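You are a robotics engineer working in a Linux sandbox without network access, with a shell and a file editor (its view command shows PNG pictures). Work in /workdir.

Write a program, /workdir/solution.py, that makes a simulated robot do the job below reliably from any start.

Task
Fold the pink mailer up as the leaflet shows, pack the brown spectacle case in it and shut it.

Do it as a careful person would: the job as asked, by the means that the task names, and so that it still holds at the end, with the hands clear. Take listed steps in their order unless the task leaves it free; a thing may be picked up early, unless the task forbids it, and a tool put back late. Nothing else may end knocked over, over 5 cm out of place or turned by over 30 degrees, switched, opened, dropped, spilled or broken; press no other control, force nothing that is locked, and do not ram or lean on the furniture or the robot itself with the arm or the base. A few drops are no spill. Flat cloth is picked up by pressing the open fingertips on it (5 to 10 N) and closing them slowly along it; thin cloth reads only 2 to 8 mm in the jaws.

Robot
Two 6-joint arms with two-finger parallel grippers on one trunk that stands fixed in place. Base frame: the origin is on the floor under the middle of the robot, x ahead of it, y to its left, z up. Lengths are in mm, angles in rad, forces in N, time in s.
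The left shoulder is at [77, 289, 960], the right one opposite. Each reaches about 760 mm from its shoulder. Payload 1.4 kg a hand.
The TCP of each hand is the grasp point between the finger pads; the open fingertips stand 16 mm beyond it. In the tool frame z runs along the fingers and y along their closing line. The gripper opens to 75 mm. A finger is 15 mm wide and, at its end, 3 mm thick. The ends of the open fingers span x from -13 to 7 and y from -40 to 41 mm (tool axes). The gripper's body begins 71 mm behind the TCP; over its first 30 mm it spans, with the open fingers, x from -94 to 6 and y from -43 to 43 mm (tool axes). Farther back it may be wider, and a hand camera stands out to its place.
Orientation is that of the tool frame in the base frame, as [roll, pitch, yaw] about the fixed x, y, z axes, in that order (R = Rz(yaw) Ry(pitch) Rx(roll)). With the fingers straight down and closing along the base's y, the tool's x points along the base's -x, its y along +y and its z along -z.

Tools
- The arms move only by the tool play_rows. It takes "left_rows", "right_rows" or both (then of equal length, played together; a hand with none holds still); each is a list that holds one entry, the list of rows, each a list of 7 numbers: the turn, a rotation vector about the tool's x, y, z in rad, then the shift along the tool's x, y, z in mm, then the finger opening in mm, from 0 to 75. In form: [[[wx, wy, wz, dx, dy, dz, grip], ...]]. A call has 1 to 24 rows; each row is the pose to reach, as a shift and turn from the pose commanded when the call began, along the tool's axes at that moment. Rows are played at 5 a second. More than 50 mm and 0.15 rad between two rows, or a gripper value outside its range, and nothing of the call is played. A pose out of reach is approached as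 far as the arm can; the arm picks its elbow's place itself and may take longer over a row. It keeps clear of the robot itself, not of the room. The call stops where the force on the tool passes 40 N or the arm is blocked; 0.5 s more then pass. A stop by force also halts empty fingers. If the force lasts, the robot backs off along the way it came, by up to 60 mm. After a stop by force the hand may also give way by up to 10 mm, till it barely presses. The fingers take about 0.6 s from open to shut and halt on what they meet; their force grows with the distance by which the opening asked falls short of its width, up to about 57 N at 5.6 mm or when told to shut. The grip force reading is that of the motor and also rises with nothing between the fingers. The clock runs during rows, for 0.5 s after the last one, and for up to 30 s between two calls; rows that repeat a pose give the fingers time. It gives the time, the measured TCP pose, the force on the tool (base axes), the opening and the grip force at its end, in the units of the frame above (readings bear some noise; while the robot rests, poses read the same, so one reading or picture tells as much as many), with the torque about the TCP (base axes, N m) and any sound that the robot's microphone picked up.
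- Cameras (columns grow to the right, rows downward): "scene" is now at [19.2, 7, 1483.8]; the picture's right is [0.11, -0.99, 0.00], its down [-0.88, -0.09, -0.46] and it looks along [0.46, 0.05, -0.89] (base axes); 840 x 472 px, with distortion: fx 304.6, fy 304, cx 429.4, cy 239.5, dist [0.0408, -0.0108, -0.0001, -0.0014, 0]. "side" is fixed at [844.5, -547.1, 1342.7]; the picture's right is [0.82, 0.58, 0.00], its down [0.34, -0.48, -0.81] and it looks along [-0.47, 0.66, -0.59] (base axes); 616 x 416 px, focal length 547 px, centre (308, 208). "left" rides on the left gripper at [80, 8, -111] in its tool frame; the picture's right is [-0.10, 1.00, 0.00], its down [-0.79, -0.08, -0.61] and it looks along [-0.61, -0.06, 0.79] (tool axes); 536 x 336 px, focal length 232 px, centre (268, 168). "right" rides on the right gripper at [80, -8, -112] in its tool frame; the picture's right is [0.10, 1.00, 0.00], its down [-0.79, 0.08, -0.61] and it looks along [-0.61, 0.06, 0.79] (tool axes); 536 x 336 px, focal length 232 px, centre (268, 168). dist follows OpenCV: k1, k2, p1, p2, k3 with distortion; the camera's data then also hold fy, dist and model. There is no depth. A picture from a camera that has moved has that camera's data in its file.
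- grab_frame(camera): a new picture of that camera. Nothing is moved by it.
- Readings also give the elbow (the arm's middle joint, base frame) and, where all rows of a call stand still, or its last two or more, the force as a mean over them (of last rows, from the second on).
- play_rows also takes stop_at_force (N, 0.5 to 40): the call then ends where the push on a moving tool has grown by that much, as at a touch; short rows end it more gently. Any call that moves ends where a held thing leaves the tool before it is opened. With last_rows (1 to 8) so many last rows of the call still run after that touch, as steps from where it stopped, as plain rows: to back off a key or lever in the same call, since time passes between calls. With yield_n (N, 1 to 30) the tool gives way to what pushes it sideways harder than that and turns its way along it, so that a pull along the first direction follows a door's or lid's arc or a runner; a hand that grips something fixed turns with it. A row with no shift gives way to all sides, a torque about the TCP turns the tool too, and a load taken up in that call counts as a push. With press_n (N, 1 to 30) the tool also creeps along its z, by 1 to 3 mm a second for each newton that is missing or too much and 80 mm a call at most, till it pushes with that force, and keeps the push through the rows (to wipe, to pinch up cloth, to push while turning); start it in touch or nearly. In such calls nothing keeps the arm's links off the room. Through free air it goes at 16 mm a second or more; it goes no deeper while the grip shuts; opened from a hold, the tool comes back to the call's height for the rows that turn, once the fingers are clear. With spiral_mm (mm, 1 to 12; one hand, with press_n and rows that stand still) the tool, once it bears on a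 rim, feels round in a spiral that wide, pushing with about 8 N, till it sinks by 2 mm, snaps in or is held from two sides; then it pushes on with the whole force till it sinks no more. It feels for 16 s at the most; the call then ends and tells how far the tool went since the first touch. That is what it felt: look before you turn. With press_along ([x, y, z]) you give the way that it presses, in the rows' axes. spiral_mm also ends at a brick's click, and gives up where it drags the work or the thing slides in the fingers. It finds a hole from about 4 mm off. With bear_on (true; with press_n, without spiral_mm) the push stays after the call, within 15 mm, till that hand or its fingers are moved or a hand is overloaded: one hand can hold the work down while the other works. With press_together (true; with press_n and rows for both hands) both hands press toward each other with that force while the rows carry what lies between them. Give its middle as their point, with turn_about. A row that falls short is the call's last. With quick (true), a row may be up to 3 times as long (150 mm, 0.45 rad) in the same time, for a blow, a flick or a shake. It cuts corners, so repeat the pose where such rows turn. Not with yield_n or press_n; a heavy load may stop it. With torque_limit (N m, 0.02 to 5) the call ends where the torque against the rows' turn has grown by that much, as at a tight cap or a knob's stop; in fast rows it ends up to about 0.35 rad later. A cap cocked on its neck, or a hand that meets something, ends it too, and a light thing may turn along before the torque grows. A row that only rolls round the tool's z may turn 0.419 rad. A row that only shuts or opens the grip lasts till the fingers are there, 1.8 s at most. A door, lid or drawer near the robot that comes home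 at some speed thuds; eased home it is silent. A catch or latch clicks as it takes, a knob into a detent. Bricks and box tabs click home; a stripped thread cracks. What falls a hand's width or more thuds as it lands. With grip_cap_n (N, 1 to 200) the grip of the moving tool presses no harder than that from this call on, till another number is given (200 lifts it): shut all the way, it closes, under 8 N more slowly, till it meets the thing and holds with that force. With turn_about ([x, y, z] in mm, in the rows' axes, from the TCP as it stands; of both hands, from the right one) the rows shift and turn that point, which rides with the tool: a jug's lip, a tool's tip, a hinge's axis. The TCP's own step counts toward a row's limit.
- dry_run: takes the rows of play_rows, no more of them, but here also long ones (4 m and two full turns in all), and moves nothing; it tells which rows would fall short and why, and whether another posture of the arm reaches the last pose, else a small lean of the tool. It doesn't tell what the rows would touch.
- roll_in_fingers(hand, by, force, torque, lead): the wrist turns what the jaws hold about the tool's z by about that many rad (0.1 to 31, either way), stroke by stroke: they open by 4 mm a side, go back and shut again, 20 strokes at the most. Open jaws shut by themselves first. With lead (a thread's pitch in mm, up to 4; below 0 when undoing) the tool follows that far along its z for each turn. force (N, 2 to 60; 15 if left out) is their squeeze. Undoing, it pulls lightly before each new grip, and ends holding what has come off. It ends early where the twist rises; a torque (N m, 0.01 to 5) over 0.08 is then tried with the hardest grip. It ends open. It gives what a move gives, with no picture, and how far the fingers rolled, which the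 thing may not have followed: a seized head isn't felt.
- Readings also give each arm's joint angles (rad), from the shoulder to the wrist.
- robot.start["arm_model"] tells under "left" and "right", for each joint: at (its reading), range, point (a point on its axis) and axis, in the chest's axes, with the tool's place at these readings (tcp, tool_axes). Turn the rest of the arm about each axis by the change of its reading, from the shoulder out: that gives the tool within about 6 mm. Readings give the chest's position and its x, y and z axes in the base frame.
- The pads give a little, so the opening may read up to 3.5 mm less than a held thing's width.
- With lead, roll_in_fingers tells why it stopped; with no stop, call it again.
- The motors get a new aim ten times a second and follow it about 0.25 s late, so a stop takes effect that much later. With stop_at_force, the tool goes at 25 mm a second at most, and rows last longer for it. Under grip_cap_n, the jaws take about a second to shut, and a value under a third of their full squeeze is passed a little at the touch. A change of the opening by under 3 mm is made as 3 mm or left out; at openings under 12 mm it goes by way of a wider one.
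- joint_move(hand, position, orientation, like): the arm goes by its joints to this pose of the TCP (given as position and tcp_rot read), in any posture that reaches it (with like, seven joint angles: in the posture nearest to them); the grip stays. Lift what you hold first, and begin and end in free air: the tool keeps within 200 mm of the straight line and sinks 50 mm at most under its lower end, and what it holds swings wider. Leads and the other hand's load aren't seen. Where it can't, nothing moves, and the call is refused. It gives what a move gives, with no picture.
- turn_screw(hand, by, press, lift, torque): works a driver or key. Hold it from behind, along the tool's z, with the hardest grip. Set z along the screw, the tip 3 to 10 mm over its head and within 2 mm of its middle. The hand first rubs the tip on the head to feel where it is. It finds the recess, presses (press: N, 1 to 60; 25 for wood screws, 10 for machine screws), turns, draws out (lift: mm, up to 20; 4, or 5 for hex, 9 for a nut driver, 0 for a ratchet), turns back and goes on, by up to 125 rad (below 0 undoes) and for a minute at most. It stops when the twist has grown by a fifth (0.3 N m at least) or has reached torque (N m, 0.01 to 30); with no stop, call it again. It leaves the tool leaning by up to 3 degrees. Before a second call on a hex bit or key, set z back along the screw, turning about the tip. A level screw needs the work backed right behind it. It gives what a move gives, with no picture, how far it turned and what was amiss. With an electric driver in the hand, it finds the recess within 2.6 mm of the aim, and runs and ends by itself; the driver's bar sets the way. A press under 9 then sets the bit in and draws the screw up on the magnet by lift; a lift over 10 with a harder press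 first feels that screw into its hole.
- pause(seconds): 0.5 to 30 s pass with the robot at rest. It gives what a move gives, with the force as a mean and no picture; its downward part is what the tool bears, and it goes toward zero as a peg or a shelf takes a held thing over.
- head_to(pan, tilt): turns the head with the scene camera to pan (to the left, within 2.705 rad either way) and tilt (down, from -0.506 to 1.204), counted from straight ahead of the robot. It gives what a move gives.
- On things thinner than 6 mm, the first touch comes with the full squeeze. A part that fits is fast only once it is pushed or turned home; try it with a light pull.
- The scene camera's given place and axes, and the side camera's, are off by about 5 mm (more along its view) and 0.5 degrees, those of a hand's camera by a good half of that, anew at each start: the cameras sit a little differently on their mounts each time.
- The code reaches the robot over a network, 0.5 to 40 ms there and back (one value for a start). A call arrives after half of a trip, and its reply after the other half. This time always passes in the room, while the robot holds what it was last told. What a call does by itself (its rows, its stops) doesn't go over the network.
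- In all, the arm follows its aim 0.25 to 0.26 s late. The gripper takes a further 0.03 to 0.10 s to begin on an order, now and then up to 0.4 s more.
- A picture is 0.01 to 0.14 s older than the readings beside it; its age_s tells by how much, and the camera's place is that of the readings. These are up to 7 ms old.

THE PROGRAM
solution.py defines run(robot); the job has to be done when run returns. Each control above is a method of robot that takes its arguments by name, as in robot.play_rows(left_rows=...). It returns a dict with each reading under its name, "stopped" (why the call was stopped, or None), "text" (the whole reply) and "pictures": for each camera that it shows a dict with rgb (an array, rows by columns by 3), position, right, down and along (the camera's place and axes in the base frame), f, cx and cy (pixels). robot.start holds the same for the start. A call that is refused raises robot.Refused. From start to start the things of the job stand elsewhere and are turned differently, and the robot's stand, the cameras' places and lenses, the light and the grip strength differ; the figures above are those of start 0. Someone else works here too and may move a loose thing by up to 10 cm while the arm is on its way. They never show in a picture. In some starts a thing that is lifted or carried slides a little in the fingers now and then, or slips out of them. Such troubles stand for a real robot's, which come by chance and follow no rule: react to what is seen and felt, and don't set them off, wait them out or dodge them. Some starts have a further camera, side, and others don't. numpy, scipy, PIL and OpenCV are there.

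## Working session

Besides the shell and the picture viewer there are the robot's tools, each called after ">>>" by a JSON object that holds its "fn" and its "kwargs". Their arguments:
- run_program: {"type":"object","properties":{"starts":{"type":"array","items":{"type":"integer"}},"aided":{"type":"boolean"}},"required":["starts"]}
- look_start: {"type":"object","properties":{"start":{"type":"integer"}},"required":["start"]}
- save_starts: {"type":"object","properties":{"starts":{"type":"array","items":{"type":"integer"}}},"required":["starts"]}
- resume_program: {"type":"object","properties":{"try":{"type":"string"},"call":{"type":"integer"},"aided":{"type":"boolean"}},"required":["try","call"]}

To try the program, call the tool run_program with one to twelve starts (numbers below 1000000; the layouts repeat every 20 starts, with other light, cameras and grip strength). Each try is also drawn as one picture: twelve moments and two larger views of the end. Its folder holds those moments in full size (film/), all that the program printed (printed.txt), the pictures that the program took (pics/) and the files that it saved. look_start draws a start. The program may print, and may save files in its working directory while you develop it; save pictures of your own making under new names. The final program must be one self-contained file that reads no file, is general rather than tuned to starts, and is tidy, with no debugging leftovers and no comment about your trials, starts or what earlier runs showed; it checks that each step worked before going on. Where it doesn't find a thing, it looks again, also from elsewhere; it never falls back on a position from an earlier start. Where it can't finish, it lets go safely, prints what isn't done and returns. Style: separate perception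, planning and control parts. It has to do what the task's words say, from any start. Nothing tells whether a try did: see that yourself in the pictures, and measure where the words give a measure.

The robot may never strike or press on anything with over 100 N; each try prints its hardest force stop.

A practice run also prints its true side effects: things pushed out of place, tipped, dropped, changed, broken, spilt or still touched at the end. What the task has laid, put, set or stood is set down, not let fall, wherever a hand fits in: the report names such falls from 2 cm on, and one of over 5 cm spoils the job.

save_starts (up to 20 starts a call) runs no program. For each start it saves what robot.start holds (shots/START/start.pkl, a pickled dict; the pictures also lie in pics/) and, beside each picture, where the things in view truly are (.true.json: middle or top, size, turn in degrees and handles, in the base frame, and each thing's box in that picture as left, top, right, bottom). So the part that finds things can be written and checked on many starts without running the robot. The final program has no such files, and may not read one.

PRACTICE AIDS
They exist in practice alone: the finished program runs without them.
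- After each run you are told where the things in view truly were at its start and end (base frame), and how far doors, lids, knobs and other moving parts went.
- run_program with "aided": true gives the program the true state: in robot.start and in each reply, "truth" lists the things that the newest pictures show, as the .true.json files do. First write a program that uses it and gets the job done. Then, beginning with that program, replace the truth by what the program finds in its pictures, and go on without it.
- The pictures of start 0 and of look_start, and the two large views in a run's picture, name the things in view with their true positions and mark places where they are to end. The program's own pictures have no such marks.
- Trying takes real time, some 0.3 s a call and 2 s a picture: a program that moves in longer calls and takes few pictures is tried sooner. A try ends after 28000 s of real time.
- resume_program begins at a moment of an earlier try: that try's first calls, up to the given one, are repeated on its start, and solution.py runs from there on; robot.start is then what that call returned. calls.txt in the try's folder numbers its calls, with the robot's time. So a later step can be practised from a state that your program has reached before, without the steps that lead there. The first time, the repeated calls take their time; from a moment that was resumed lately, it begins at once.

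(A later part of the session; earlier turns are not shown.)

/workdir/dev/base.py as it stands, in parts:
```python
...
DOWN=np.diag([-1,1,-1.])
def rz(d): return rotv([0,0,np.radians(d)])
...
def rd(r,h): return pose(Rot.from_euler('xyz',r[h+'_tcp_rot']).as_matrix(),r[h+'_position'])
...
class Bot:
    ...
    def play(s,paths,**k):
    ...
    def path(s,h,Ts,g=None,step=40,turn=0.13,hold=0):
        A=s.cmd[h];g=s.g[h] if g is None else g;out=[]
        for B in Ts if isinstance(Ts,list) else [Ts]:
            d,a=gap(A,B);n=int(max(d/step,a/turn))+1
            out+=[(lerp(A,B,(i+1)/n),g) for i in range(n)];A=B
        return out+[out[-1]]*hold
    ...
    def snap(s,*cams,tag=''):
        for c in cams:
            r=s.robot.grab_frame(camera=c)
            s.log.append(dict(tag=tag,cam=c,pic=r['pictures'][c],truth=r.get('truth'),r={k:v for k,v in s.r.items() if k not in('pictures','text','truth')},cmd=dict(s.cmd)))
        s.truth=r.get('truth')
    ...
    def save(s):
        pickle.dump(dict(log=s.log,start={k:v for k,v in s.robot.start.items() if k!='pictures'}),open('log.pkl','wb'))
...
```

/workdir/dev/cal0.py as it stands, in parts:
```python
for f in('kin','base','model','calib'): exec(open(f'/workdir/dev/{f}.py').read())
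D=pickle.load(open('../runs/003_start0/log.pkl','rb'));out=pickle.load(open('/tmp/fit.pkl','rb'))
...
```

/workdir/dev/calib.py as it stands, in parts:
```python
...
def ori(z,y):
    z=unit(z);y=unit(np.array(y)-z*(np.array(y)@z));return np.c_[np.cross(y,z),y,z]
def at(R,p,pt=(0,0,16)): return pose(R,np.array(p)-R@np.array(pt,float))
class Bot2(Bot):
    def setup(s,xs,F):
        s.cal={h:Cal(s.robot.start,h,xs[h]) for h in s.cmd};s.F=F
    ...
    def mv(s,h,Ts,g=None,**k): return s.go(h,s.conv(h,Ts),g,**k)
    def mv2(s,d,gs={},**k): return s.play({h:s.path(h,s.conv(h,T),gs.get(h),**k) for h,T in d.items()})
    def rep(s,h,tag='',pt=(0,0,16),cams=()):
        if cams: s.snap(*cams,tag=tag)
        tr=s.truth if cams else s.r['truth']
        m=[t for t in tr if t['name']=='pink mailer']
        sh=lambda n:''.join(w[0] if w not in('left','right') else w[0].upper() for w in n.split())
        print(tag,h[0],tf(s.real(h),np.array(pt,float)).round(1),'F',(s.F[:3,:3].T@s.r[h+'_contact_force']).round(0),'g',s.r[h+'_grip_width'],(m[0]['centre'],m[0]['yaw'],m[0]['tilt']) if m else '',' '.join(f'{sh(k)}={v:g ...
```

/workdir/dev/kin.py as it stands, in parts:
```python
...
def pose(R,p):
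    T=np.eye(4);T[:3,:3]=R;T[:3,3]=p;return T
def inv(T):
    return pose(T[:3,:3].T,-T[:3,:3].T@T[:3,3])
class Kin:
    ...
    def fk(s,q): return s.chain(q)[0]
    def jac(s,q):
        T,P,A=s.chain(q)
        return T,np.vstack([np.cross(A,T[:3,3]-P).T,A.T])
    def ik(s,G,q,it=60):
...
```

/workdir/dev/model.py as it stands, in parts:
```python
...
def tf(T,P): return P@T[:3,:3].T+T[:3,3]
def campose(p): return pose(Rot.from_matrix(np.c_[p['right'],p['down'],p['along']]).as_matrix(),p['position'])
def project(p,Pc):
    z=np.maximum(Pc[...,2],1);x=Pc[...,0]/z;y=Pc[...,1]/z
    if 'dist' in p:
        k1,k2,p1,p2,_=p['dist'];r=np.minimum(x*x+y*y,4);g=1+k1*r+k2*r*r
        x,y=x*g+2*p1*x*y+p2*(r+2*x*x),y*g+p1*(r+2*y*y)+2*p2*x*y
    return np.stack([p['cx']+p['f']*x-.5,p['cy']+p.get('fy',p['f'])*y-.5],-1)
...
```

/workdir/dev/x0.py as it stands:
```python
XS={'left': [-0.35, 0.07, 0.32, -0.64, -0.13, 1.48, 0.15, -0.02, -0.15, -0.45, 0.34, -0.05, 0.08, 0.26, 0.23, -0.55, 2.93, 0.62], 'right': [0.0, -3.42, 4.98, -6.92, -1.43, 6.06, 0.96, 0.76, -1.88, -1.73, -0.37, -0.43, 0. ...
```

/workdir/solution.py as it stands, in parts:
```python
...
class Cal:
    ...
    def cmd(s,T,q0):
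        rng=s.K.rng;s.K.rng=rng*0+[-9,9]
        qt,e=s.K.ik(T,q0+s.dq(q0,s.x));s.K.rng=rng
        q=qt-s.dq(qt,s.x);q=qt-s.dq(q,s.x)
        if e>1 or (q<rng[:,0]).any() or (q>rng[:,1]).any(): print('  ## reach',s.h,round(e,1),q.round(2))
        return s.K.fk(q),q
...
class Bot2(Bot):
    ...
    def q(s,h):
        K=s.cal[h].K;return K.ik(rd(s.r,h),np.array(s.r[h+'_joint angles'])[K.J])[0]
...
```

View /tmp/a.png

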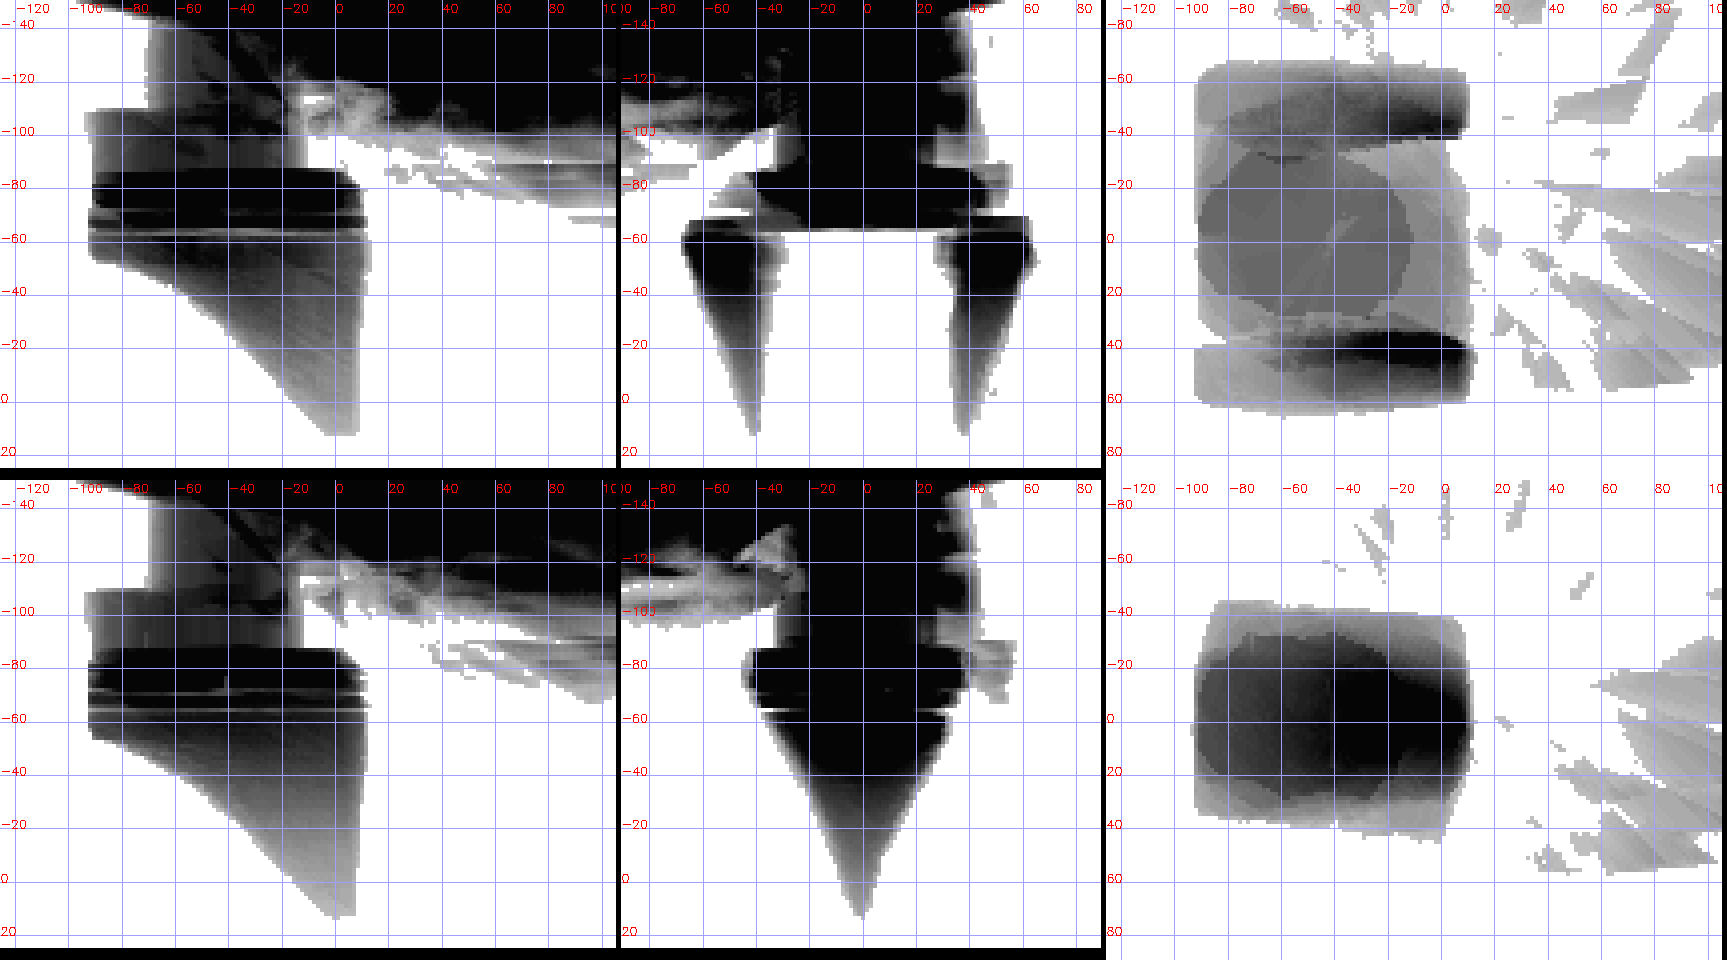

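```bash
cd /workdir/dev; cat > top.py <<'E'
for f in('kin','base','model'): exec(open(f'/workdir/dev/{f}.py').read())
S=.36
ims=[]
for s in range(20):
    st=pickle.load(open(f'../shots/{s}/start.pkl','rb'))
    X,Y=np.meshgrid(np.arange(1000,0,-1/S),np.arange(650,-400,-1/S),indexing='ij')
    P=np.stack([X,Y,X*0+741],-1);o=[]
    for c in('scene','side'):
        p=st['pictures'][c];uv=project(p,tf(inv(campose(p)),P)).astype('f4')
        o.append(cv2.remap(p['rgb'],uv[...,0],uv[...,1],1))
    im=np.where((o[1].sum(-1,keepdims=True)>0)&(o[1][...,:1]>o[0][...,:1]*.7)&(o[1][...,:1]>100),o[1],o[0]).copy()
    for t in range(0,1000,200): cv2.line(im,(0,int((1000-t)*S)),(999,int((1000-t)*S)),(0,0,255),1)
    for t in range(-400,700,200): cv2.line(im,(int((650-t)*S),0),(int((650-t)*S),999),(0,0,255) if t else (0,255,0),1)
    cv2.putText(im,str(s),(5,25),0,.8,(255,255,0),2);ims.append(im)
cv2.imwrite('/tmp/a.png',np.vstack([np.hstack(ims[i:i+5]) for i in range(0,20,5)])[...,::-1])
E
python3 top.py
```

```text
(no output)
```

View /tmp/a.png

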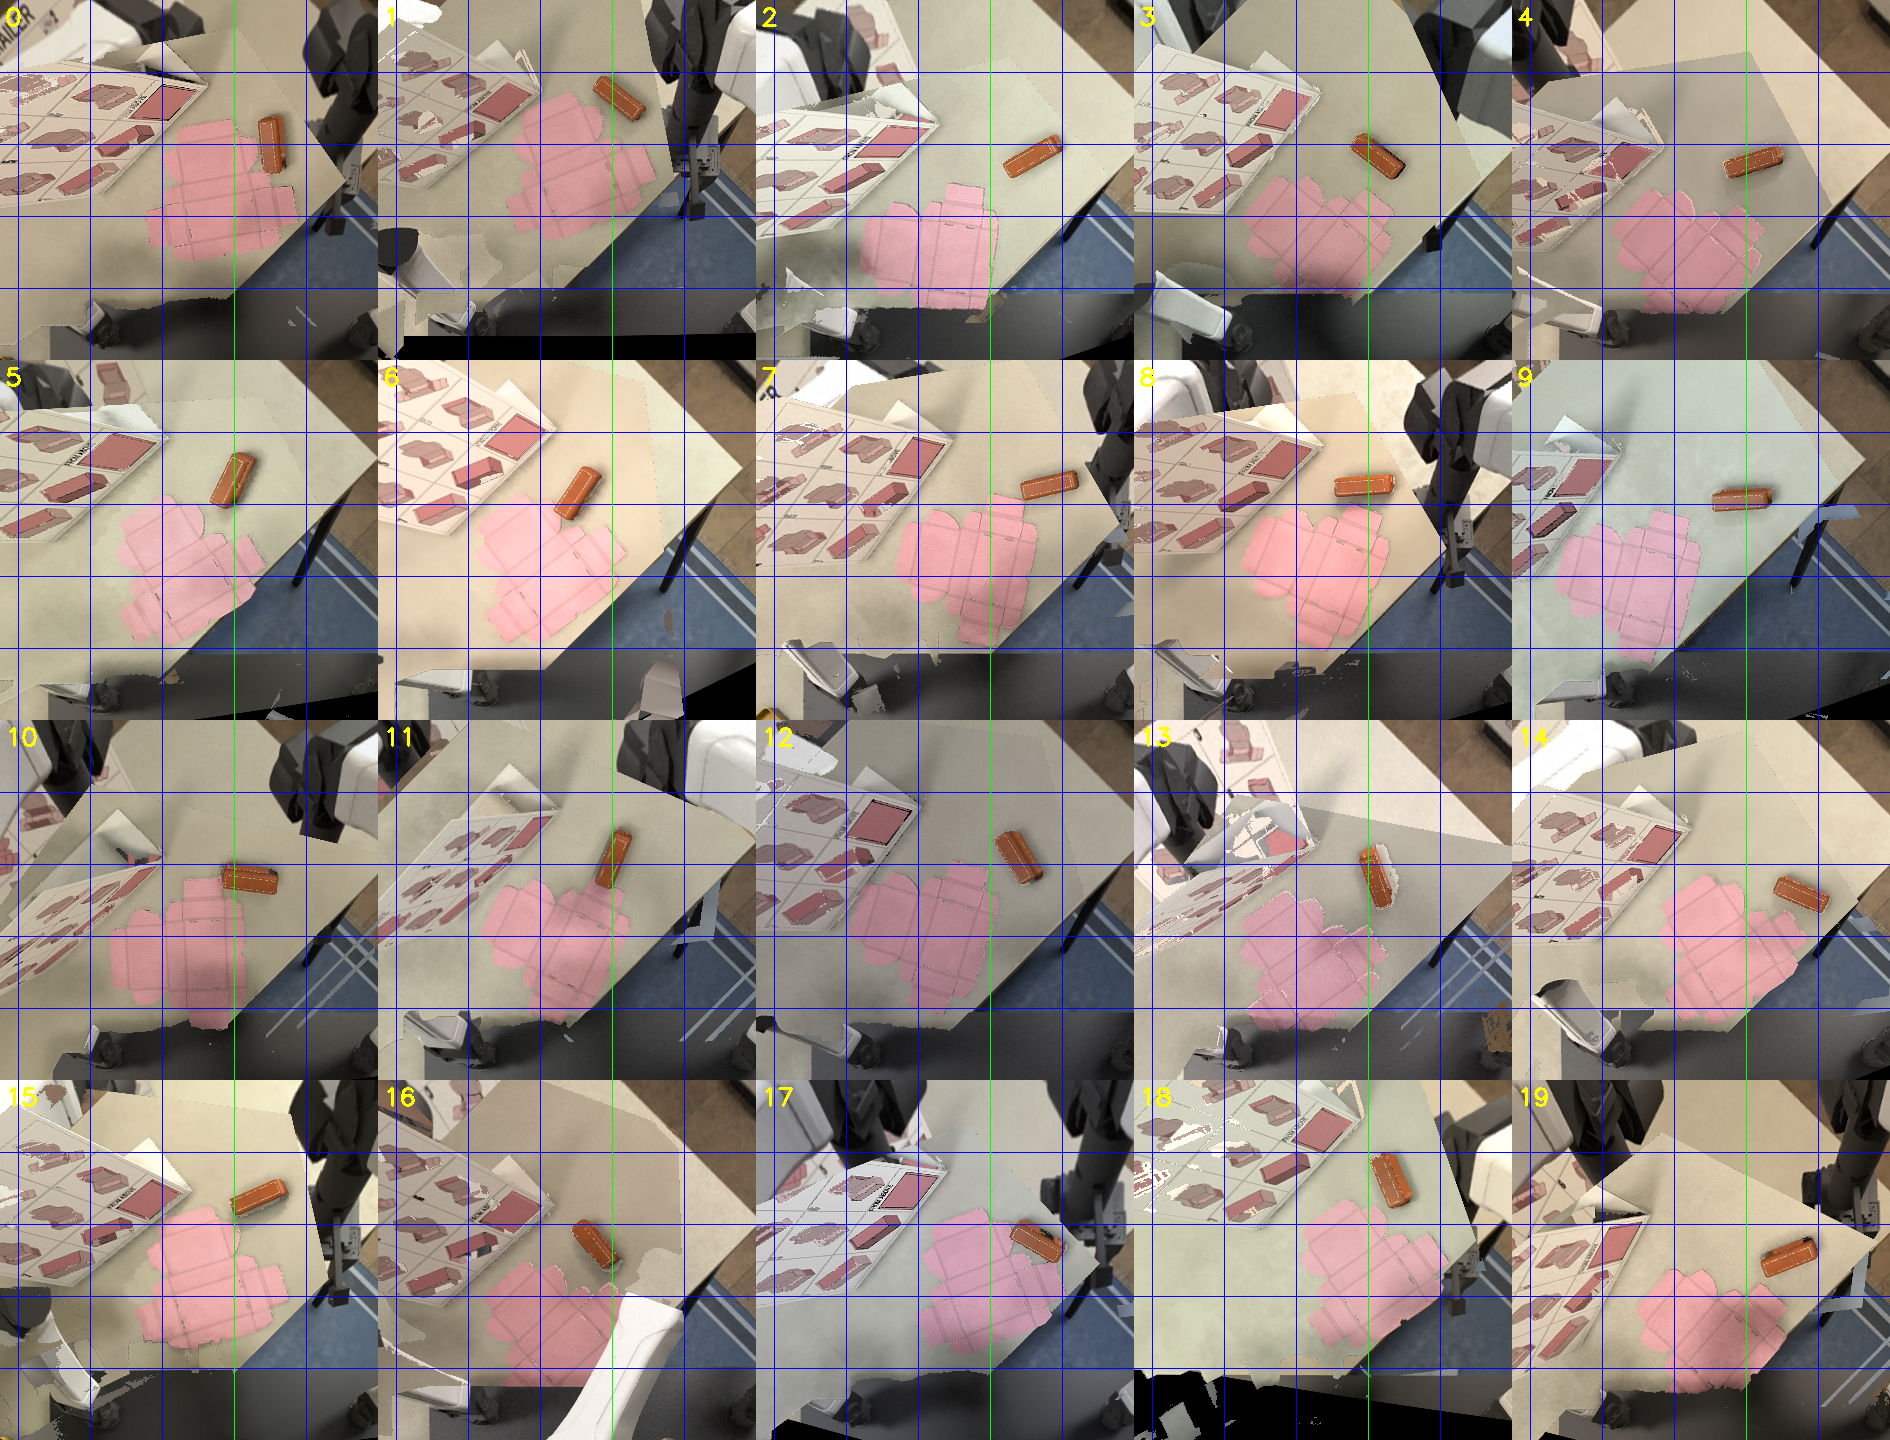

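```bash
cd /workdir/dev; cat > e5.py <<'E'
def run(robot):
    b=Bot2(robot);b.setup(XS,pose(rz(-80),[401,27,740]))
    Rr=ori([-.3,0,-1],[-1,0,0])
    b.mv2({'right':at(Rr,[30,0,60]),'left':at(ori([0,0,-1],[-1,0,0]),[-180,0,100])},{'right':0})
    b.mv('right',at(Rr,[30,0,-30]),step=15);b.rep('right','hold',cams=['side'])
    V=[('pad',5,20),('pad',20,20),('pad',35,20),('pad',55,20),('pad',5,35),('x',0,20),('x',15,20)]
    for kind,tilt,push in V:
        t=np.radians(tilt)
        if kind=='pad': Rl=ori([np.sin(t),0,-np.cos(t)],[-1,0,0]);pt=(2,37.5,16);g=75
        else: Rl=ori([np.sin(t),0,-np.cos(t)],[0,-1,0]);pt=(7,0,16);g=0
        if kind=='x' and Rl[0,0]<0: Rl=Rl@rz(180)
        print('---',kind,tilt,push)
        b.mv('left',[at(Rl,[-225,0,50],pt)],g)
        b.mv('left',[at(Rl,[-220,0,-6],pt)],step=12);b.rep('left','down',pt)
        x=-206.5+push
        b.mv('left',[at(Rl,[x,0,-4],pt)],step=8);b.rep('left','push',pt)
        b.mv('left',[at(Rl,[x,0,12],pt)],step=8);b.rep('left','lift',pt)
        b.mv('left',[at(Rl,[x+3,0,25],pt)],step=8);b.rep('left','lift2',pt,['left','side'])
        b.mv('left',[at(Rl,[-225,0,20],pt),at(Rl,[-225,0,50],pt)],step=10);b.rep('left','off',pt)
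        b.mv('left',[at(Rl,[-190,0,50],pt),at(Rl,[-190,0,-6],pt),at(Rl,[-190,0,50],pt)],step=15);b.rep('left','flat',pt)
    b.mv('right',at(Rr,[30,0,60]))
    b.save()
E
cat kin.py base.py model.py calib.py x0.py e5.py > ../solution.py
```

```text
(no output)
```

>>> {"fn": "run_program", "kwargs": {"starts": [0], "aided": true}}

```text
start 0: the program ran to its end; ended at 89 s after 67 calls; force stops 0; side effects: none; picture: runs/006_start0/film.png
truly, at the start (base frame, mm): pink mailer middle [401.0, 27.0, 741.0], turned -80.0 degrees; brown spectacle case middle [606.0, -123.0, 756.0], turned -175.0 degrees; pink mailer inside top [405.0, 28.0, 743.0], turned -80.0 degrees; pink mailer left front ear middle [301.0, 131.0, 741.0], turned to -0.0 degrees (shut 90.0, open 0.0); pink mailer left outer wall middle [380.0, 149.0, 741.0], turned to -0.0 degrees (shut 90.0, open 0.0); pink mailer front wall middle [321.0, 13.0, 741.0], turned to 0.0 degrees (shut 90.0, open 0.0); pink mailer left wall top middle [375.0, 178.0, 741.0], turned to 0.0 degrees (shut 90.0, open 0.0); pink mailer left inner wall middle [370.0, 206.0, 741.0], turned to 0.0 degrees (shut 90.0, open 0.0); pink mailer right front ear middle [342.0, -105.0, 741.0], turned to -0.0 degrees (shut 90.0, open 0.0); pink mailer left back ear middle [460.0, 159.0, 741.0], turned to 0.0 degrees (shut 90.0, open 0.0); pink mailer right wall top middle [428.0, -123.0, 741.0], turned to 0.0 degrees (shut 90.0, open 0.0); pink mailer right outer wall middle [423.0, -95.0, 741.0], turned to -0.0 degrees (shut 90.0, open 0.0); pink mailer back wall middle [482.0, 41.0, 741.0], turned to -0.0 degrees (shut 90.0, open 0.0); pink mailer right inner wall middle [433.0, -151.0, 741.0],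 turned to 0.0 degrees (shut 90.0, open 0.0); pink mailer left lid wing middle [544.0, 159.0, 741.0], turned to 0.0 degrees (shut 90.0, open 0.0); pink mailer right back ear middle [501.0, -77.0, 741.0], turned to 0.0 degrees (shut 90.0, open 0.0)
truly, at the end (base frame, mm): pink mailer middle [403.0, 23.0, 742.0], turned -80.0 degrees; brown spectacle case middle [606.0, -123.0, 756.0], turned -175.0 degrees; pink mailer inside top [407.0, 24.0, 743.0], turned -80.0 degrees; pink mailer left inner wall middle [371.0, 202.0, 742.0], turned to 0.1 degrees (shut 90.0, open 0.0); pink mailer left wall top middle [376.0, 174.0, 742.0], turned to -0.1 degrees (shut 90.0, open 0.0); pink mailer left outer wall middle [381.0, 145.0, 742.0], turned to 0.0 degrees (shut 90.0, open 0.0); pink mailer front wall middle [322.0, 9.0, 742.0], turned to 0.0 degrees (shut 90.0, open 0.0); pink mailer right outer wall middle [424.0, -99.0, 742.0], turned to 0.0 degrees (shut 90.0, open 0.0); pink mailer back wall middle [484.0, 38.0, 742.0], turned to -0.0 degrees (shut 90.0, open 0.0); pink mailer left front ear middle [302.0, 127.0, 742.0], turned to 0.0 degrees (shut 90.0, open 0.0); pink mailer right front ear middle [344.0, -109.0, 742.0], turned to 0.0 degrees (shut 90.0, open 0.0); pink mailer left back ear middle [461.0, 155.0, 742.0], turned to 0.0 degrees (shut 90.0, open 0.0); pink mailer right wall top middle [429.0, -127.0, 742.0], turned to -0.0 degrees (shut 90.0, open 0.0); pink mailer right back ear middle [503.0, -80.0, 742.0], turned to 0.0 degrees (shut 90.0, open 0.0); pink mailer right inner wall middle [434.0, -155.0, 742.0], turned to -0.0 degrees (shut 90.0, open 0.0); pink mailer lid middle [563.0, 52.0, 741.0], turned to 0.0 degrees (shut 90.0, open 0.0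)
truly, parts that move: pink mailer left front ear turns from 90 (shut) to 0 (open) degrees: -0 at the start, -0 to -0 on the way, 0 at the end; pink mailer left outer wall turns from 90 (shut) to 0 (open) degrees: -0 at the start, -0 to 6.9 on the way, 0 at the end; pink mailer front wall turns from 90 (shut) to 0 (open) degrees: 0 at the start, 0 to 0 on the way, 0 at the end; pink mailer left wall top turns from 90 (shut) to 0 (open) degrees: 0 at the start, -0.1 to 5.7 on the way, -0.1 at the end; pink mailer left inner wall turns from 90 (shut) to 0 (open) degrees: 0 at the start, 0 to 5.1 on the way, 0.1 at the end; pink mailer right front ear turns from 90 (shut) to 0 (open) degrees: -0 at the start, -0 to -0 on the way, 0 at the end; pink mailer left back ear turns from 90 (shut) to 0 (open) degrees: 0 at the start, 0 to 0 on the way, 0 at the end; pink mailer right wall top turns from 90 (shut) to 0 (open) degrees: 0 at the start, 0 to 0 on the way, -0 at the end
F [-0.  0. -1.] g 75.1 ([401.0, 27.0, 741.0], -80.0, 0) 
off l [-226.1   -3.8   43.7] F [ 1. -0. -1.] g 75.1 ([401.0, 27.0, 741.0], -80.0, 0) 
flat l [-191.2   -3.7   45.3] F [ 0.  0. -1.] g 75.1 ([401.0, 27.0, 741.0], -80.0, 0) 
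--- pad 55 20
down l [-223.5    4.     1.6] F [-2. -1.  5.] g 74.8 ([401.0, 27.0, 741.0], -80.0, 0) 
push l [-200.1    7.8    1.7] F [-8.  1.  9.] g 74.8 ([403.0, 25.0, 741.0], -80.0, 0) 
lift l [-199.5    1.7    3.1] F [-6.  2. -1.] g 75.1 ([403.0, 24.0, 741.0], -80.0, 0) 
lift2 l [-186.9    0.5   19.3] F [-0.  2. -1.] g 75.1 ([403.0, 24.0, 741.0], -80.0, 0) 
off l [-224.9   -4.7   44.1] F [ 0. -0. -1.] g 75.1 ([403.0, 24.0, 741.0], -80.0, 0) 
flat l [-191.    -4.7   44.5] F [-0. -0. -1.] g 75.1 ([403.0, 24.0, 741.0], -80.0, 0) 
--- pad 5 35
down l [-220.3    3.6   -1.4] F [-0. -1.  6.] g 75.1 ([403.0, 24.0, 741.0], -80.0, 0) 
push l [-199.5    0.5    1.4] F [-7. -1.  2.] g 75.1 ([403.0, 24.0, 741.0], -80.0, 0) Liw=1.4 Lwt=1.7
lift l [-199.2    0.7    6.6] F [-6.  2. -1.] g 75.1 ([403.0, 24.0, 741.0], -80.0, 0) Liw=1.4 Low=2.5 Lwt=1.8
lift2 l [-196.4   -0.3   20.5] F [-5.  2.  0.] g 75.1 ([403.0, 23.0, 741.0], -80.0, 0) Liw=5.1 Low=6.4 Lwt=5.7
off l [-226.8   -3.6   45.8] F [-0. -0. -0.] g 75.1 ([403.0, 23.0, 741.0], -80.0, 0) Liw=0.7 Lwt=0.5
flat l [-193.6   -2.7   44.6] F [-0. -1. -0.] g 75.1 ([403.0, 23.0, 741.0], -80.0, 0) 
--- x 0 20
down l [-220.9    2.7   -1.2] F [-2.  1.  4.] g 0.0 ([403.0, 23.0, 741.0], -80.0, 0) 
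push l [-201.7    0.9   -1.5] F [-4. -1.  4.] g 0.0 ([403.0, 23.0, 741.0], -80.0, 0) 
lift l [-199.6   -0.     4.8] F [-2.  0. -3.] g 0.0 ([403.0, 23.0, 741.0], -80.0, 0) Liw=0.6 Low=2.3 Lwt=0.8
lift2 l [-188.3   -2.9   19.7] F [-1. -1. -1.] g 0.0 ([403.0, 23.0, 741.0], -80.0, 0) Liw=1 Low=0.8 Lwt=1.2
off l [-226.9   -4.    45. ] F [ 0.  0. -1.] g 0.0 ([403.0, 23.0, 741.0], -80.0, 0) Liw=1 Low=0.8 Lwt=1.2
flat l [-193.    -2.4   44.4] F [-0. -0. -0.] g 0.0 ([403.0, 23.0, 741.0], -80.0, 0) 
--- x 15 20
down l [-223.3    1.7    2.1] F [-4. -2. 11.] g 0.0 ([403.0, 23.0, 741.0], -80.0, 0) 
push l [-220.8    2.1    0.8] F [-16.  -3.  19.] g 0.0 ([403.0, 23.0, 741.0], -80.0, 0) 
lift l [-190.2   -0.6    8.8] F [ 0. -0. -1.] g 0.0 ([403.0, 23.0, 741.0], -80.0, 0) 
lift2 l [-188.3   -3.1   19.5] F [-1.  1. -1.] g 0.0 ([403.0, 23.0, 741.0], -80.0, 0) 
off l [-226.5   -3.6   44.1] F [ 1. -1. -2.] g 0.0 ([403.0, 23.0, 741.0], -80.0, 0) 
flat l [-192.2   -3.3   45.2] F [-0.  0. -1.] g 0.0 ([403.0, 23.0, 741.0], -80.0, 0)
```

```bash
cd /workdir/runs; cat $(ls -d * | tail -1)/printed.txt | sed 's/(\[401.0, 27.0, 741.0\], -80.0, 0)//'
```

```text
hold r [28.6  3.8  2.1] F [ 4. -3.  9.] g 0.0  
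--- pad 5 20
down l [-220.9    2.9   -1.1] F [-0.  0.  2.] g 75.1  
push l [-203.8    0.2   -1.4] F [-5. -1.  1.] g 75.1  
lift l [-203.5    0.6    7.3] F [-3.  1. -2.] g 75.1  Liw=1 Low=3.2 Lwt=1.4
lift2 l [-201.7    0.6   20.1] F [-3.  0. -1.] g 75.1  Liw=4.1 Low=6.9 Lwt=4.7
off l [-226.3   -4.3   44.2] F [ 1. -0. -1.] g 75.1  Liw=0.7 Lwt=0.5
flat l [-193.6   -3.2   44.5] F [-1.  0. -1.] g 75.1  
--- pad 20 20
down l [-222.1    3.5   -0.7] F [-2.  1.  7.] g 74.8  
push l [-203.3    1.3   -0.6] F [-5. -1.  5.] g 75.1  
lift l [-203.5    1.7    5.3] F [-3.  1. -0.] g 75.1  Low=2.2 Lwt=0.7
lift2 l [-201.7    2.    17.9] F [-3. -0. -1.] g 75.1  Liw=3.6 Low=6 Lwt=4.1
off l [-226.3   -4.    45. ] F [ 0. -0. -1.] g 75.1  Liw=0.9 Lwt=0.7
flat l [-193.2   -3.    44.2] F [ 0. -0. -2.] g 75.1  
--- pad 35 20
down l [-222.8    4.3    0.3] F [-3.  0.  8.] g 74.8  
push l [-220.2    4.4    0.1] F [-12.   0.  12.] g 75.1  
lift l [-192.6    0.6    6.5] F [-0.  1. -1.] g 75.1  
lift2 l [-188.4   -2.8   18.2] F [-0.  0. -1.] g 75.1  
off l [-226.1   -3.8   43.7] F [ 1. -0. -1.] g 75.1  
flat l [-191.2   -3.7   45.3] F [ 0.  0. -1.] g 75.1  
--- pad 55 20
down l [-223.5    4.     1.6] F [-2. -1.  5.] g 74.8  
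push l [-200.1    7.8    1.7] F [-8.  1.  9.] g 74.8 ([403.0, 25.0, 741.0], -80.0, 0) 
lift l [-199.5    1.7    3.1] F [-6.  2. -1.] g 75.1 ([403.0, 24.0, 741.0], -80.0, 0) 
lift2 l [-186.9    0.5   19.3] F [-0.  2. -1.] g 75.1 ([403.0, 24.0, 741.0], -80.0, 0) 
off l [-224.9   -4.7   44.1] F [ 0. -0. -1.] g 75.1 ([403.0, 24.0, 741.0], -80.0, 0) 
flat l [-191.    -4.7   44.5] F [-0. -0. -1.] g 75.1 ([403.0, 24.0, 741.0], -80.0, 0) 
--- pad 5 35
down l [-220.3    3.6   -1.4] F [-0. -1.  6.] g 75.1 ([403.0, 24.0, 741.0], -80.0, 0) 
push l [-199.5    0.5    1.4] F [-7. -1.  2.] g 75.1 ([403.0, 24.0, 741.0], -80.0, 0) Liw=1.4 Lwt=1.7
lift l [-199.2    0.7    6.6] F [-6.  2. -1.] g 75.1 ([403.0, 24.0, 741.0], -80.0, 0) Liw=1.4 Low=2.5 Lwt=1.8
lift2 l [-196.4   -0.3   20.5] F [-5.  2.  0.] g 75.1 ([403.0, 23.0, 741.0], -80.0, 0) Liw=5.1 Low=6.4 Lwt=5.7
off l [-226.8   -3.6   45.8] F [-0. -0. -0.] g 75.1 ([403.0, 23.0, 741.0], -80.0, 0) Liw=0.7 Lwt=0.5
flat l [-193.6   -2.7   44.6] F [-0. -1. -0.] g 75.1 ([403.0, 23.0, 741.0], -80.0, 0) 
--- x 0 20
down l [-220.9    2.7   -1.2] F [-2.  1.  4.] g 0.0 ([403.0, 23.0, 741.0], -80.0, 0) 
push l [-201.7    0.9   -1.5] F [-4. -1.  4.] g 0.0 ([403.0, 23.0, 741.0], -80.0, 0) 
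lift l [-199.6   -0.     4.8] F [-2.  0. -3.] g 0.0 ([403.0, 23.0, 741.0], -80.0, 0) Liw=0.6 Low=2.3 Lwt=0.8
lift2 l [-188.3   -2.9   19.7] F [-1. -1. -1.] g 0.0 ([403.0, 23.0, 741.0], -80.0, 0) Liw=1 Low=0.8 Lwt=1.2
off l [-226.9   -4.    45. ] F [ 0.  0. -1.] g 0.0 ([403.0, 23.0, 741.0], -80.0, 0) Liw=1 Low=0.8 Lwt=1.2
flat l [-193.    -2.4   44.4] F [-0. -0. -0.] g 0.0 ([403.0, 23.0, 741.0], -80.0, 0) 
--- x 15 20
down l [-223.3    1.7    2.1] F [-4. -2. 11.] g 0.0 ([403.0, 23.0, 741.0], -80.0, 0) 
push l [-220.8    2.1    0.8] F [-16.  -3.  19.] g 0.0 ([403.0, 23.0, 741.0], -80.0, 0) 
lift l [-190.2   -0.6    8.8] F [ 0. -0. -1.] g 0.0 ([403.0, 23.0, 741.0], -80.0, 0) 
lift2 l [-188.3   -3.1   19.5] F [-1.  1. -1.] g 0.0 ([403.0, 23.0, 741.0], -80.0, 0) 
off l [-226.5   -3.6   44.1] F [ 1. -1. -2.] g 0.0 ([403.0, 23.0, 741.0], -80.0, 0) 
flat l [-192.2   -3.3   45.2] F [-0.  0. -1.] g 0.0 ([403.0, 23.0, 741.0], -80.0, 0) 
```

```bash
cd /workdir/dev; cat > e6.py <<'E'
def run(robot):
    b=Bot2(robot);b.setup(XS,pose(rz(-80),[401,27,740]))
    Rr=ori([-.6,0,-1],[0,1,0]);Rr=Rr if Rr[0,0]>0 else Rr@rz(180)
    Rl=ori([.2,.15,-1],[0,1,0]);Rl=Rl if Rl[0,0]<0 else Rl@rz(180)
    sg=-np.sign(Rl[1,1]);pt=(5,37.5*sg,16)
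    b.mv2({'right':at(Rr,[75,25,60],(7,0,16)),'left':at(Rl,[-55,-122,60],pt)},{'right':0})
    b.mv('right',at(Rr,[75,25,-25],(7,0,16)),step=15);b.rep('right','hold',cams=['side'])
    def arc(a,r): return at(Rl,[-55,-56.5-r*np.cos(np.radians(a)),1.4+r*np.sin(np.radians(a))],pt)
    b.mv('left',[at(Rl,[-55,-121,-5],pt)],step=12);b.rep('left','down',pt)
    b.mv('left',[at(Rl,[-55,-90,-4],pt)],step=8);b.rep('left','push',pt)
    b.mv('left',[arc(20,35)],step=8);b.rep('left','20',pt)
    b.mv('left',[arc(40,37)],step=8);b.rep('left','40',pt,['left','side'])
    b.mv('left',[arc(55,37)],step=8);b.rep('left','55',pt)
    for a in(55,75,95,115,135,155):
        b.mv('left',[arc(k,40) for k in range(45,a+1,10)],step=8);b.rep('left',f'to{a}',pt)
        b.mv('left',[arc(k,40) for k in range(a,14,-10)],step=12);b.rep('left','off',pt,['side'])
        b.r=robot.pause(seconds=2);b.rep('left','   +2s',pt)
    b.r=robot.pause(seconds=20);b.rep('left','   +20s',pt)
    b.save()
E
sed -i "s/(m\[0\]\['centre'\],m\[0\]\['yaw'\],m\[0\]\['tilt'\]) if m else ''/'box %g %g %g y%g t%g'%(*m[0]['centre'],m[0]['yaw'],m[0]['tilt']) if m else ''/" calib.py
cat kin.py base.py model.py calib.py x0.py e6.py > ../solution.py
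```

```text
(no output)
```

>>> {"fn": "run_program", "kwargs": {"starts": [0], "aided": true}}

```text
start 0: the program ran to its end; ended at 77 s after 35 calls; force stops 0; side effects: sale mailer is still touched; picture: runs/007_start0/film.png
truly, at the start (base frame, mm): pink mailer middle [401.0, 27.0, 741.0], turned -80.0 degrees; brown spectacle case middle [606.0, -123.0, 756.0], turned -175.0 degrees; pink mailer inside top [405.0, 28.0, 743.0], turned -80.0 degrees; pink mailer left front ear middle [301.0, 131.0, 741.0], turned to -0.0 degrees (shut 90.0, open 0.0); pink mailer left outer wall middle [380.0, 149.0, 741.0], turned to -0.0 degrees (shut 90.0, open 0.0); pink mailer front wall middle [321.0, 13.0, 741.0], turned to 0.0 degrees (shut 90.0, open 0.0); pink mailer left wall top middle [375.0, 178.0, 741.0], turned to 0.0 degrees (shut 90.0, open 0.0); pink mailer left inner wall middle [370.0, 206.0, 741.0], turned to 0.0 degrees (shut 90.0, open 0.0); pink mailer right front ear middle [342.0, -105.0, 741.0], turned to -0.0 degrees (shut 90.0, open 0.0); pink mailer left back ear middle [460.0, 159.0, 741.0], turned to 0.0 degrees (shut 90.0, open 0.0); pink mailer right wall top middle [428.0, -123.0, 741.0], turned to 0.0 degrees (shut 90.0, open 0.0); pink mailer right outer wall middle [423.0, -95.0, 741.0], turned to -0.0 degrees (shut 90.0, open 0.0); pink mailer back wall middle [482.0, 41.0, 741.0], turned to -0.0 degrees (shut 90.0, open 0.0); pink mailer right inner wall middle [433.0, -151.0, 741.0], turned to 0.0 degrees (shut 90.0, open 0.0); pink mailer left lid wing middle [544.0, 159.0, 741.0], turned to 0.0 degrees (shut 90.0, open 0.0); pink mailer right back ear middle [501.0, -77.0, 741.0], turned to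 0.0 degrees (shut 90.0, open 0.0)
truly, at the end (base frame, mm): pink mailer middle [405.0, 30.0, 741.0], turned -81.0 degrees; brown spectacle case middle [606.0, -123.0, 756.0], turned -175.0 degrees; pink mailer right outer wall middle [424.0, -93.0, 742.0], turned to 0.0 degrees (shut 90.0, open 0.0); pink mailer front wall middle [324.0, 17.0, 742.0], turned to 0.2 degrees (shut 90.0, open 0.0); pink mailer right back ear middle [503.0, -76.0, 742.0], turned to 0.0 degrees (shut 90.0, open 0.0); pink mailer right wall top middle [428.0, -121.0, 742.0], turned to -0.0 degrees (shut 90.0, open 0.0); pink mailer left front ear middle [307.0, 136.0, 742.0], turned to -0.0 degrees (shut 90.0, open 0.0); pink mailer back wall middle [486.0, 42.0, 741.0], turned to 0.0 degrees (shut 90.0, open 0.0); pink mailer left outer wall middle [386.0, 152.0, 742.0], turned to -0.0 degrees (shut 90.0, open 0.0); pink mailer right inner wall middle [432.0, -149.0, 742.0], turned to -0.0 degrees (shut 90.0, open 0.0); pink mailer right front ear middle [343.0, -101.0, 742.0], turned to 0.0 degrees (shut 90.0, open 0.0); pink mailer left wall top middle [382.0, 181.0, 742.0], turned to 0.0 degrees (shut 90.0, open 0.0); pink mailer right lid wing middle [583.0, -50.0, 742.0], turned to 0.0 degrees (shut 90.0, open 0.0); pink mailer left inner wall middle [378.0, 209.0, 742.0], turned to -0.0 degrees (shut 90.0, open 0.0); pink mailer lid middle [565.0, 54.0, 741.0], turned to -0.0 degrees (shut 90.0, open 0.0); pink mailer left back ear middle [467.0, 160.0, 742.0], turned to 0.0 degrees (shut 90.0, open 0.0)
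truly, parts that move: pink mailer left front ear turns from 90 (shut) to 0 (open) degrees: -0 at the start, -0 to -0 on the way, -0 at the end; pink mailer left outer wall turns from 90 (shut) to 0 (open) degrees: -0 at the start, -0 to -0 on the way, -0 at the end; pink mailer front wall turns from 90 (shut) to 0 (open) degrees: 0 at the start, 0 to 0.2 on the way, 0.2 at the end; pink mailer left wall top turns from 90 (shut) to 0 (open) degrees: 0 at the start, 0 to 0 on the way, 0 at the end; pink mailer left inner wall turns from 90 (shut) to 0 (open) degrees: 0 at the start, 0 to 0 on the way, -0 at the end; pink mailer right front ear turns from 90 (shut) to 0 (open) degrees: -0 at the start, -0 to -0 on the way, 0 at the end; pink mailer left back ear turns from 90 (shut) to 0 (open) degrees: 0 at the start, 0 to 0 on the way, 0 at the end; pink mailer right wall top turns from 90 (shut) to 0 (open) degrees: 0 at the start, 0 to 0 on the way, -0 at the end
hold r [67.  28.5  5.3] F [ 3. -3.  8.] g 0.0 box 401 27 741 y-80 t0 
down l [ -53.3 -119.     0.2] F [-3. -1.  7.] g 74.8 box 401 27 741 y-80 t0 
push l [ -55.3 -111.1   -0.1] F [-1. -5.  4.] g 75.1 box 401 27 741 y-80 t0 
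20 l [-56.7 -95.3   8.4] F [ 0. -0. -2.] g 75.1 box 405 29 741 y-81 t0 
40 l [-57.  -90.   20.4] F [ 1.  0. -1.] g 75.1 box 405 29 741 y-81 t0 
55 l [-57.2 -82.7  26. ] F [-0. -1. -2.] g 75.1 box 405 29 741 y-81 t0 
to55 l [-57.9 -83.9  28.3] F [-1. -1. -1.] g 75.1 box 405 29 741 y-81 t0 
off l [-51.7 -92.5  16. ] F [-1. -1.  2.] g 75.1 box 405 29 741 y-81 t0 
   +2s l [-51.6 -92.6  16.1] F [-0.  0.  1.] g 75.1 box 405 29 741 y-81 t0 
to75 l [-55.7 -69.5  37.2] F [-1. -1. -1.] g 75.1 box 405 29 741 y-81 t0 
off l [-50.8 -92.4  16.9] F [1. 1. 1.] g 75.1 box 405 29 741 y-81 t0 
   +2s l [-51.6 -93.1  16.4] F [0. 1. 2.] g 75.1 box 405 29 741 y-81 t0 
to95 l [-54.6 -53.2  42.8] F [-2. -1.  0.] g 75.1 box 405 29 741 y-81 t0 
off l [-52.5 -93.4  16.8] F [ 1. -0.  1.] g 75.1 box 405 29 741 y-81 t0 
   +2s l [-52.4 -93.5  16.8] F [-0. -0.  1.] g 75.1 box 405 29 741 y-81 t0 
to115 l [-55.  -40.2  39.4] F [-2. -2.  1.] g 75.1 box 405 29 741 y-81 t0 
off l [-52.9 -92.7  16.6] F [ 1. -0.  1.] g 75.1 box 405 30 741 y-81 t0 
   +2s l [-52.9 -92.7  16.7] F [-0. -0.  1.] g 75.1 box 405 30 741 y-81 t0 
to135 l [-55.6 -30.5  31.8] F [-1. -2.  1.] g 75.1 box 405 30 741 y-81 t0 
off l [-52.6 -93.2  15.6] F [1. 0. 1.] g 75.1 box 405 30 741 y-81 t0 
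   +2s l [-52.6 -93.1  15.7] F [-0. -0.  2.] g 75.1 box 405 30 741 y-81 t0 
to155 l [-55.9 -23.5  19.7] F [-0. -2.  0.] g 75.1 box 405 30 741 y-81 t0 
off l [-52.2 -92.2  17.4] F [-0.  0.  2.] g 75.1 box 405 30 741 y-81 t0 
   +2s l [-52.2 -92.2  17.4] F [-0.  1.  0.] g 75.1 box 405 30 741 y-81 t0 
   +20s l [-52.2 -92.2  17.4] F [0. 1. 0.] g 75.1 box 405 30 741 y-81 t0
```

```bash
cd /workdir/dev; cat > stiff.py <<'E'
for f in('kin','base'): exec(open(f'/workdir/dev/{f}.py').read())
import glob
R={'left':[],'right':[]}
for f in sorted(glob.glob('../runs/*/log.pkl')):
    D=pickle.load(open(f,'rb'))
    for l in D['log']:
        for h in R:
            K=Kin(D['start'],h);q=np.array(l['r'][h+'_joint angles'])[K.J];q,_=K.ik(rd(l['r'],h),q);qc,e=K.ik(l['cmd'][h],q)
            T,J=K.jac(q);J[:3]/=1000
            R[h].append(np.r_[qc-q,J.T@np.r_[l['r'][h+'_contact_force'],l['r'][h+'_ft_torque']]])
for h in R:
    A=np.array(R[h])
    for j in range(6):
        k=np.polyfit(A[:,j],A[:,6+j],1);print(h,j,k.round(2),np.std(np.polyval(k,A[:,j])-A[:,6+j]).round(3),np.degrees(np.percentile(A[:,j],[0,10,90,100])).round(1))
E
python3 stiff.py
```

```text
left 0 [-49.57   0.08] 0.217 [-0.3 -0.2  0.6  1.3]
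left 1 [-4.56  0.04] 0.29 [-1.2 -0.8  0.8  1.5]
left 2 [-38.55  -0.06] 0.343 [-1.6 -0.7  0.3  0.8]
left 3 [1.48 0.03] 0.327 [-1.1 -0.6  0.4  0.8]
left 4 [-10.59   0.01] 0.106 [-4.7 -1.7  0.4  0.7]
left 5 [-6.3   0.01] 0.061 [-0.6 -0.2  0.8  1.8]
right 0 [-49.34  -0.06] 0.202 [-0.3 -0.   0.4  0.8]
right 1 [-55.65   0.41] 0.463 [-1.1  0.3  3.4  3.6]
right 2 [-38.85   0.3 ] 0.329 [-0.8 -0.4  1.   1.2]
right 3 [-12.84   0.25] 0.269 [-4.  -3.8  0.   0.3]
right 4 [-9.36 -0.08] 0.092 [-0.8 -0.6  1.   1.4]
right 5 [-2.93  0.01] 0.045 [-0.7 -0.5 -0.2  0.4]
```

```bash
cd /workdir/dev; cat > e7.py <<'E'
def run(robot):
    b=Bot(robot);K={h:Kin(robot.start,h) for h in b.cmd};rng=np.random.default_rng(1)
    b.play({h:b.path(h,pose(DOWN,[370,s*200,900])) for h,s in(('left',1),('right',-1))})
    q0={h:K[h].ik(b.cmd[h],np.array(b.r[h+'_joint angles'])[K[h].J])[0] for h in K};q=dict(q0);log=[]
    for i in range(45):
        P={};n=[1,2,4][i%3]
        for h in K:
            d=rng.uniform(.2,1,6)*np.radians(1.8)*n*np.where(rng.random(6)<.5+(q0[h]-q[h])*4,1,-1)
            P[h]=[(K[h].fk(q[h]+d*(k+1)/n),75) for k in range(n)];q[h]=q[h]+d
        r=b.play(P);r2=robot.pause(seconds=.6) if i%2 else r
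        log.append({h:[q[h]]+[K[h].ik(rd(x,h),q[h])[0] for x in(r,r2)]+[np.r_[r2[h+'_contact_force'],r2[h+'_ft_torque']]] for h in K})
    pickle.dump((log,robot.start['arm_model']),open('fr.pkl','wb'))
E
cat kin.py base.py e7.py > ../solution.py
```

```text
(no output)
```

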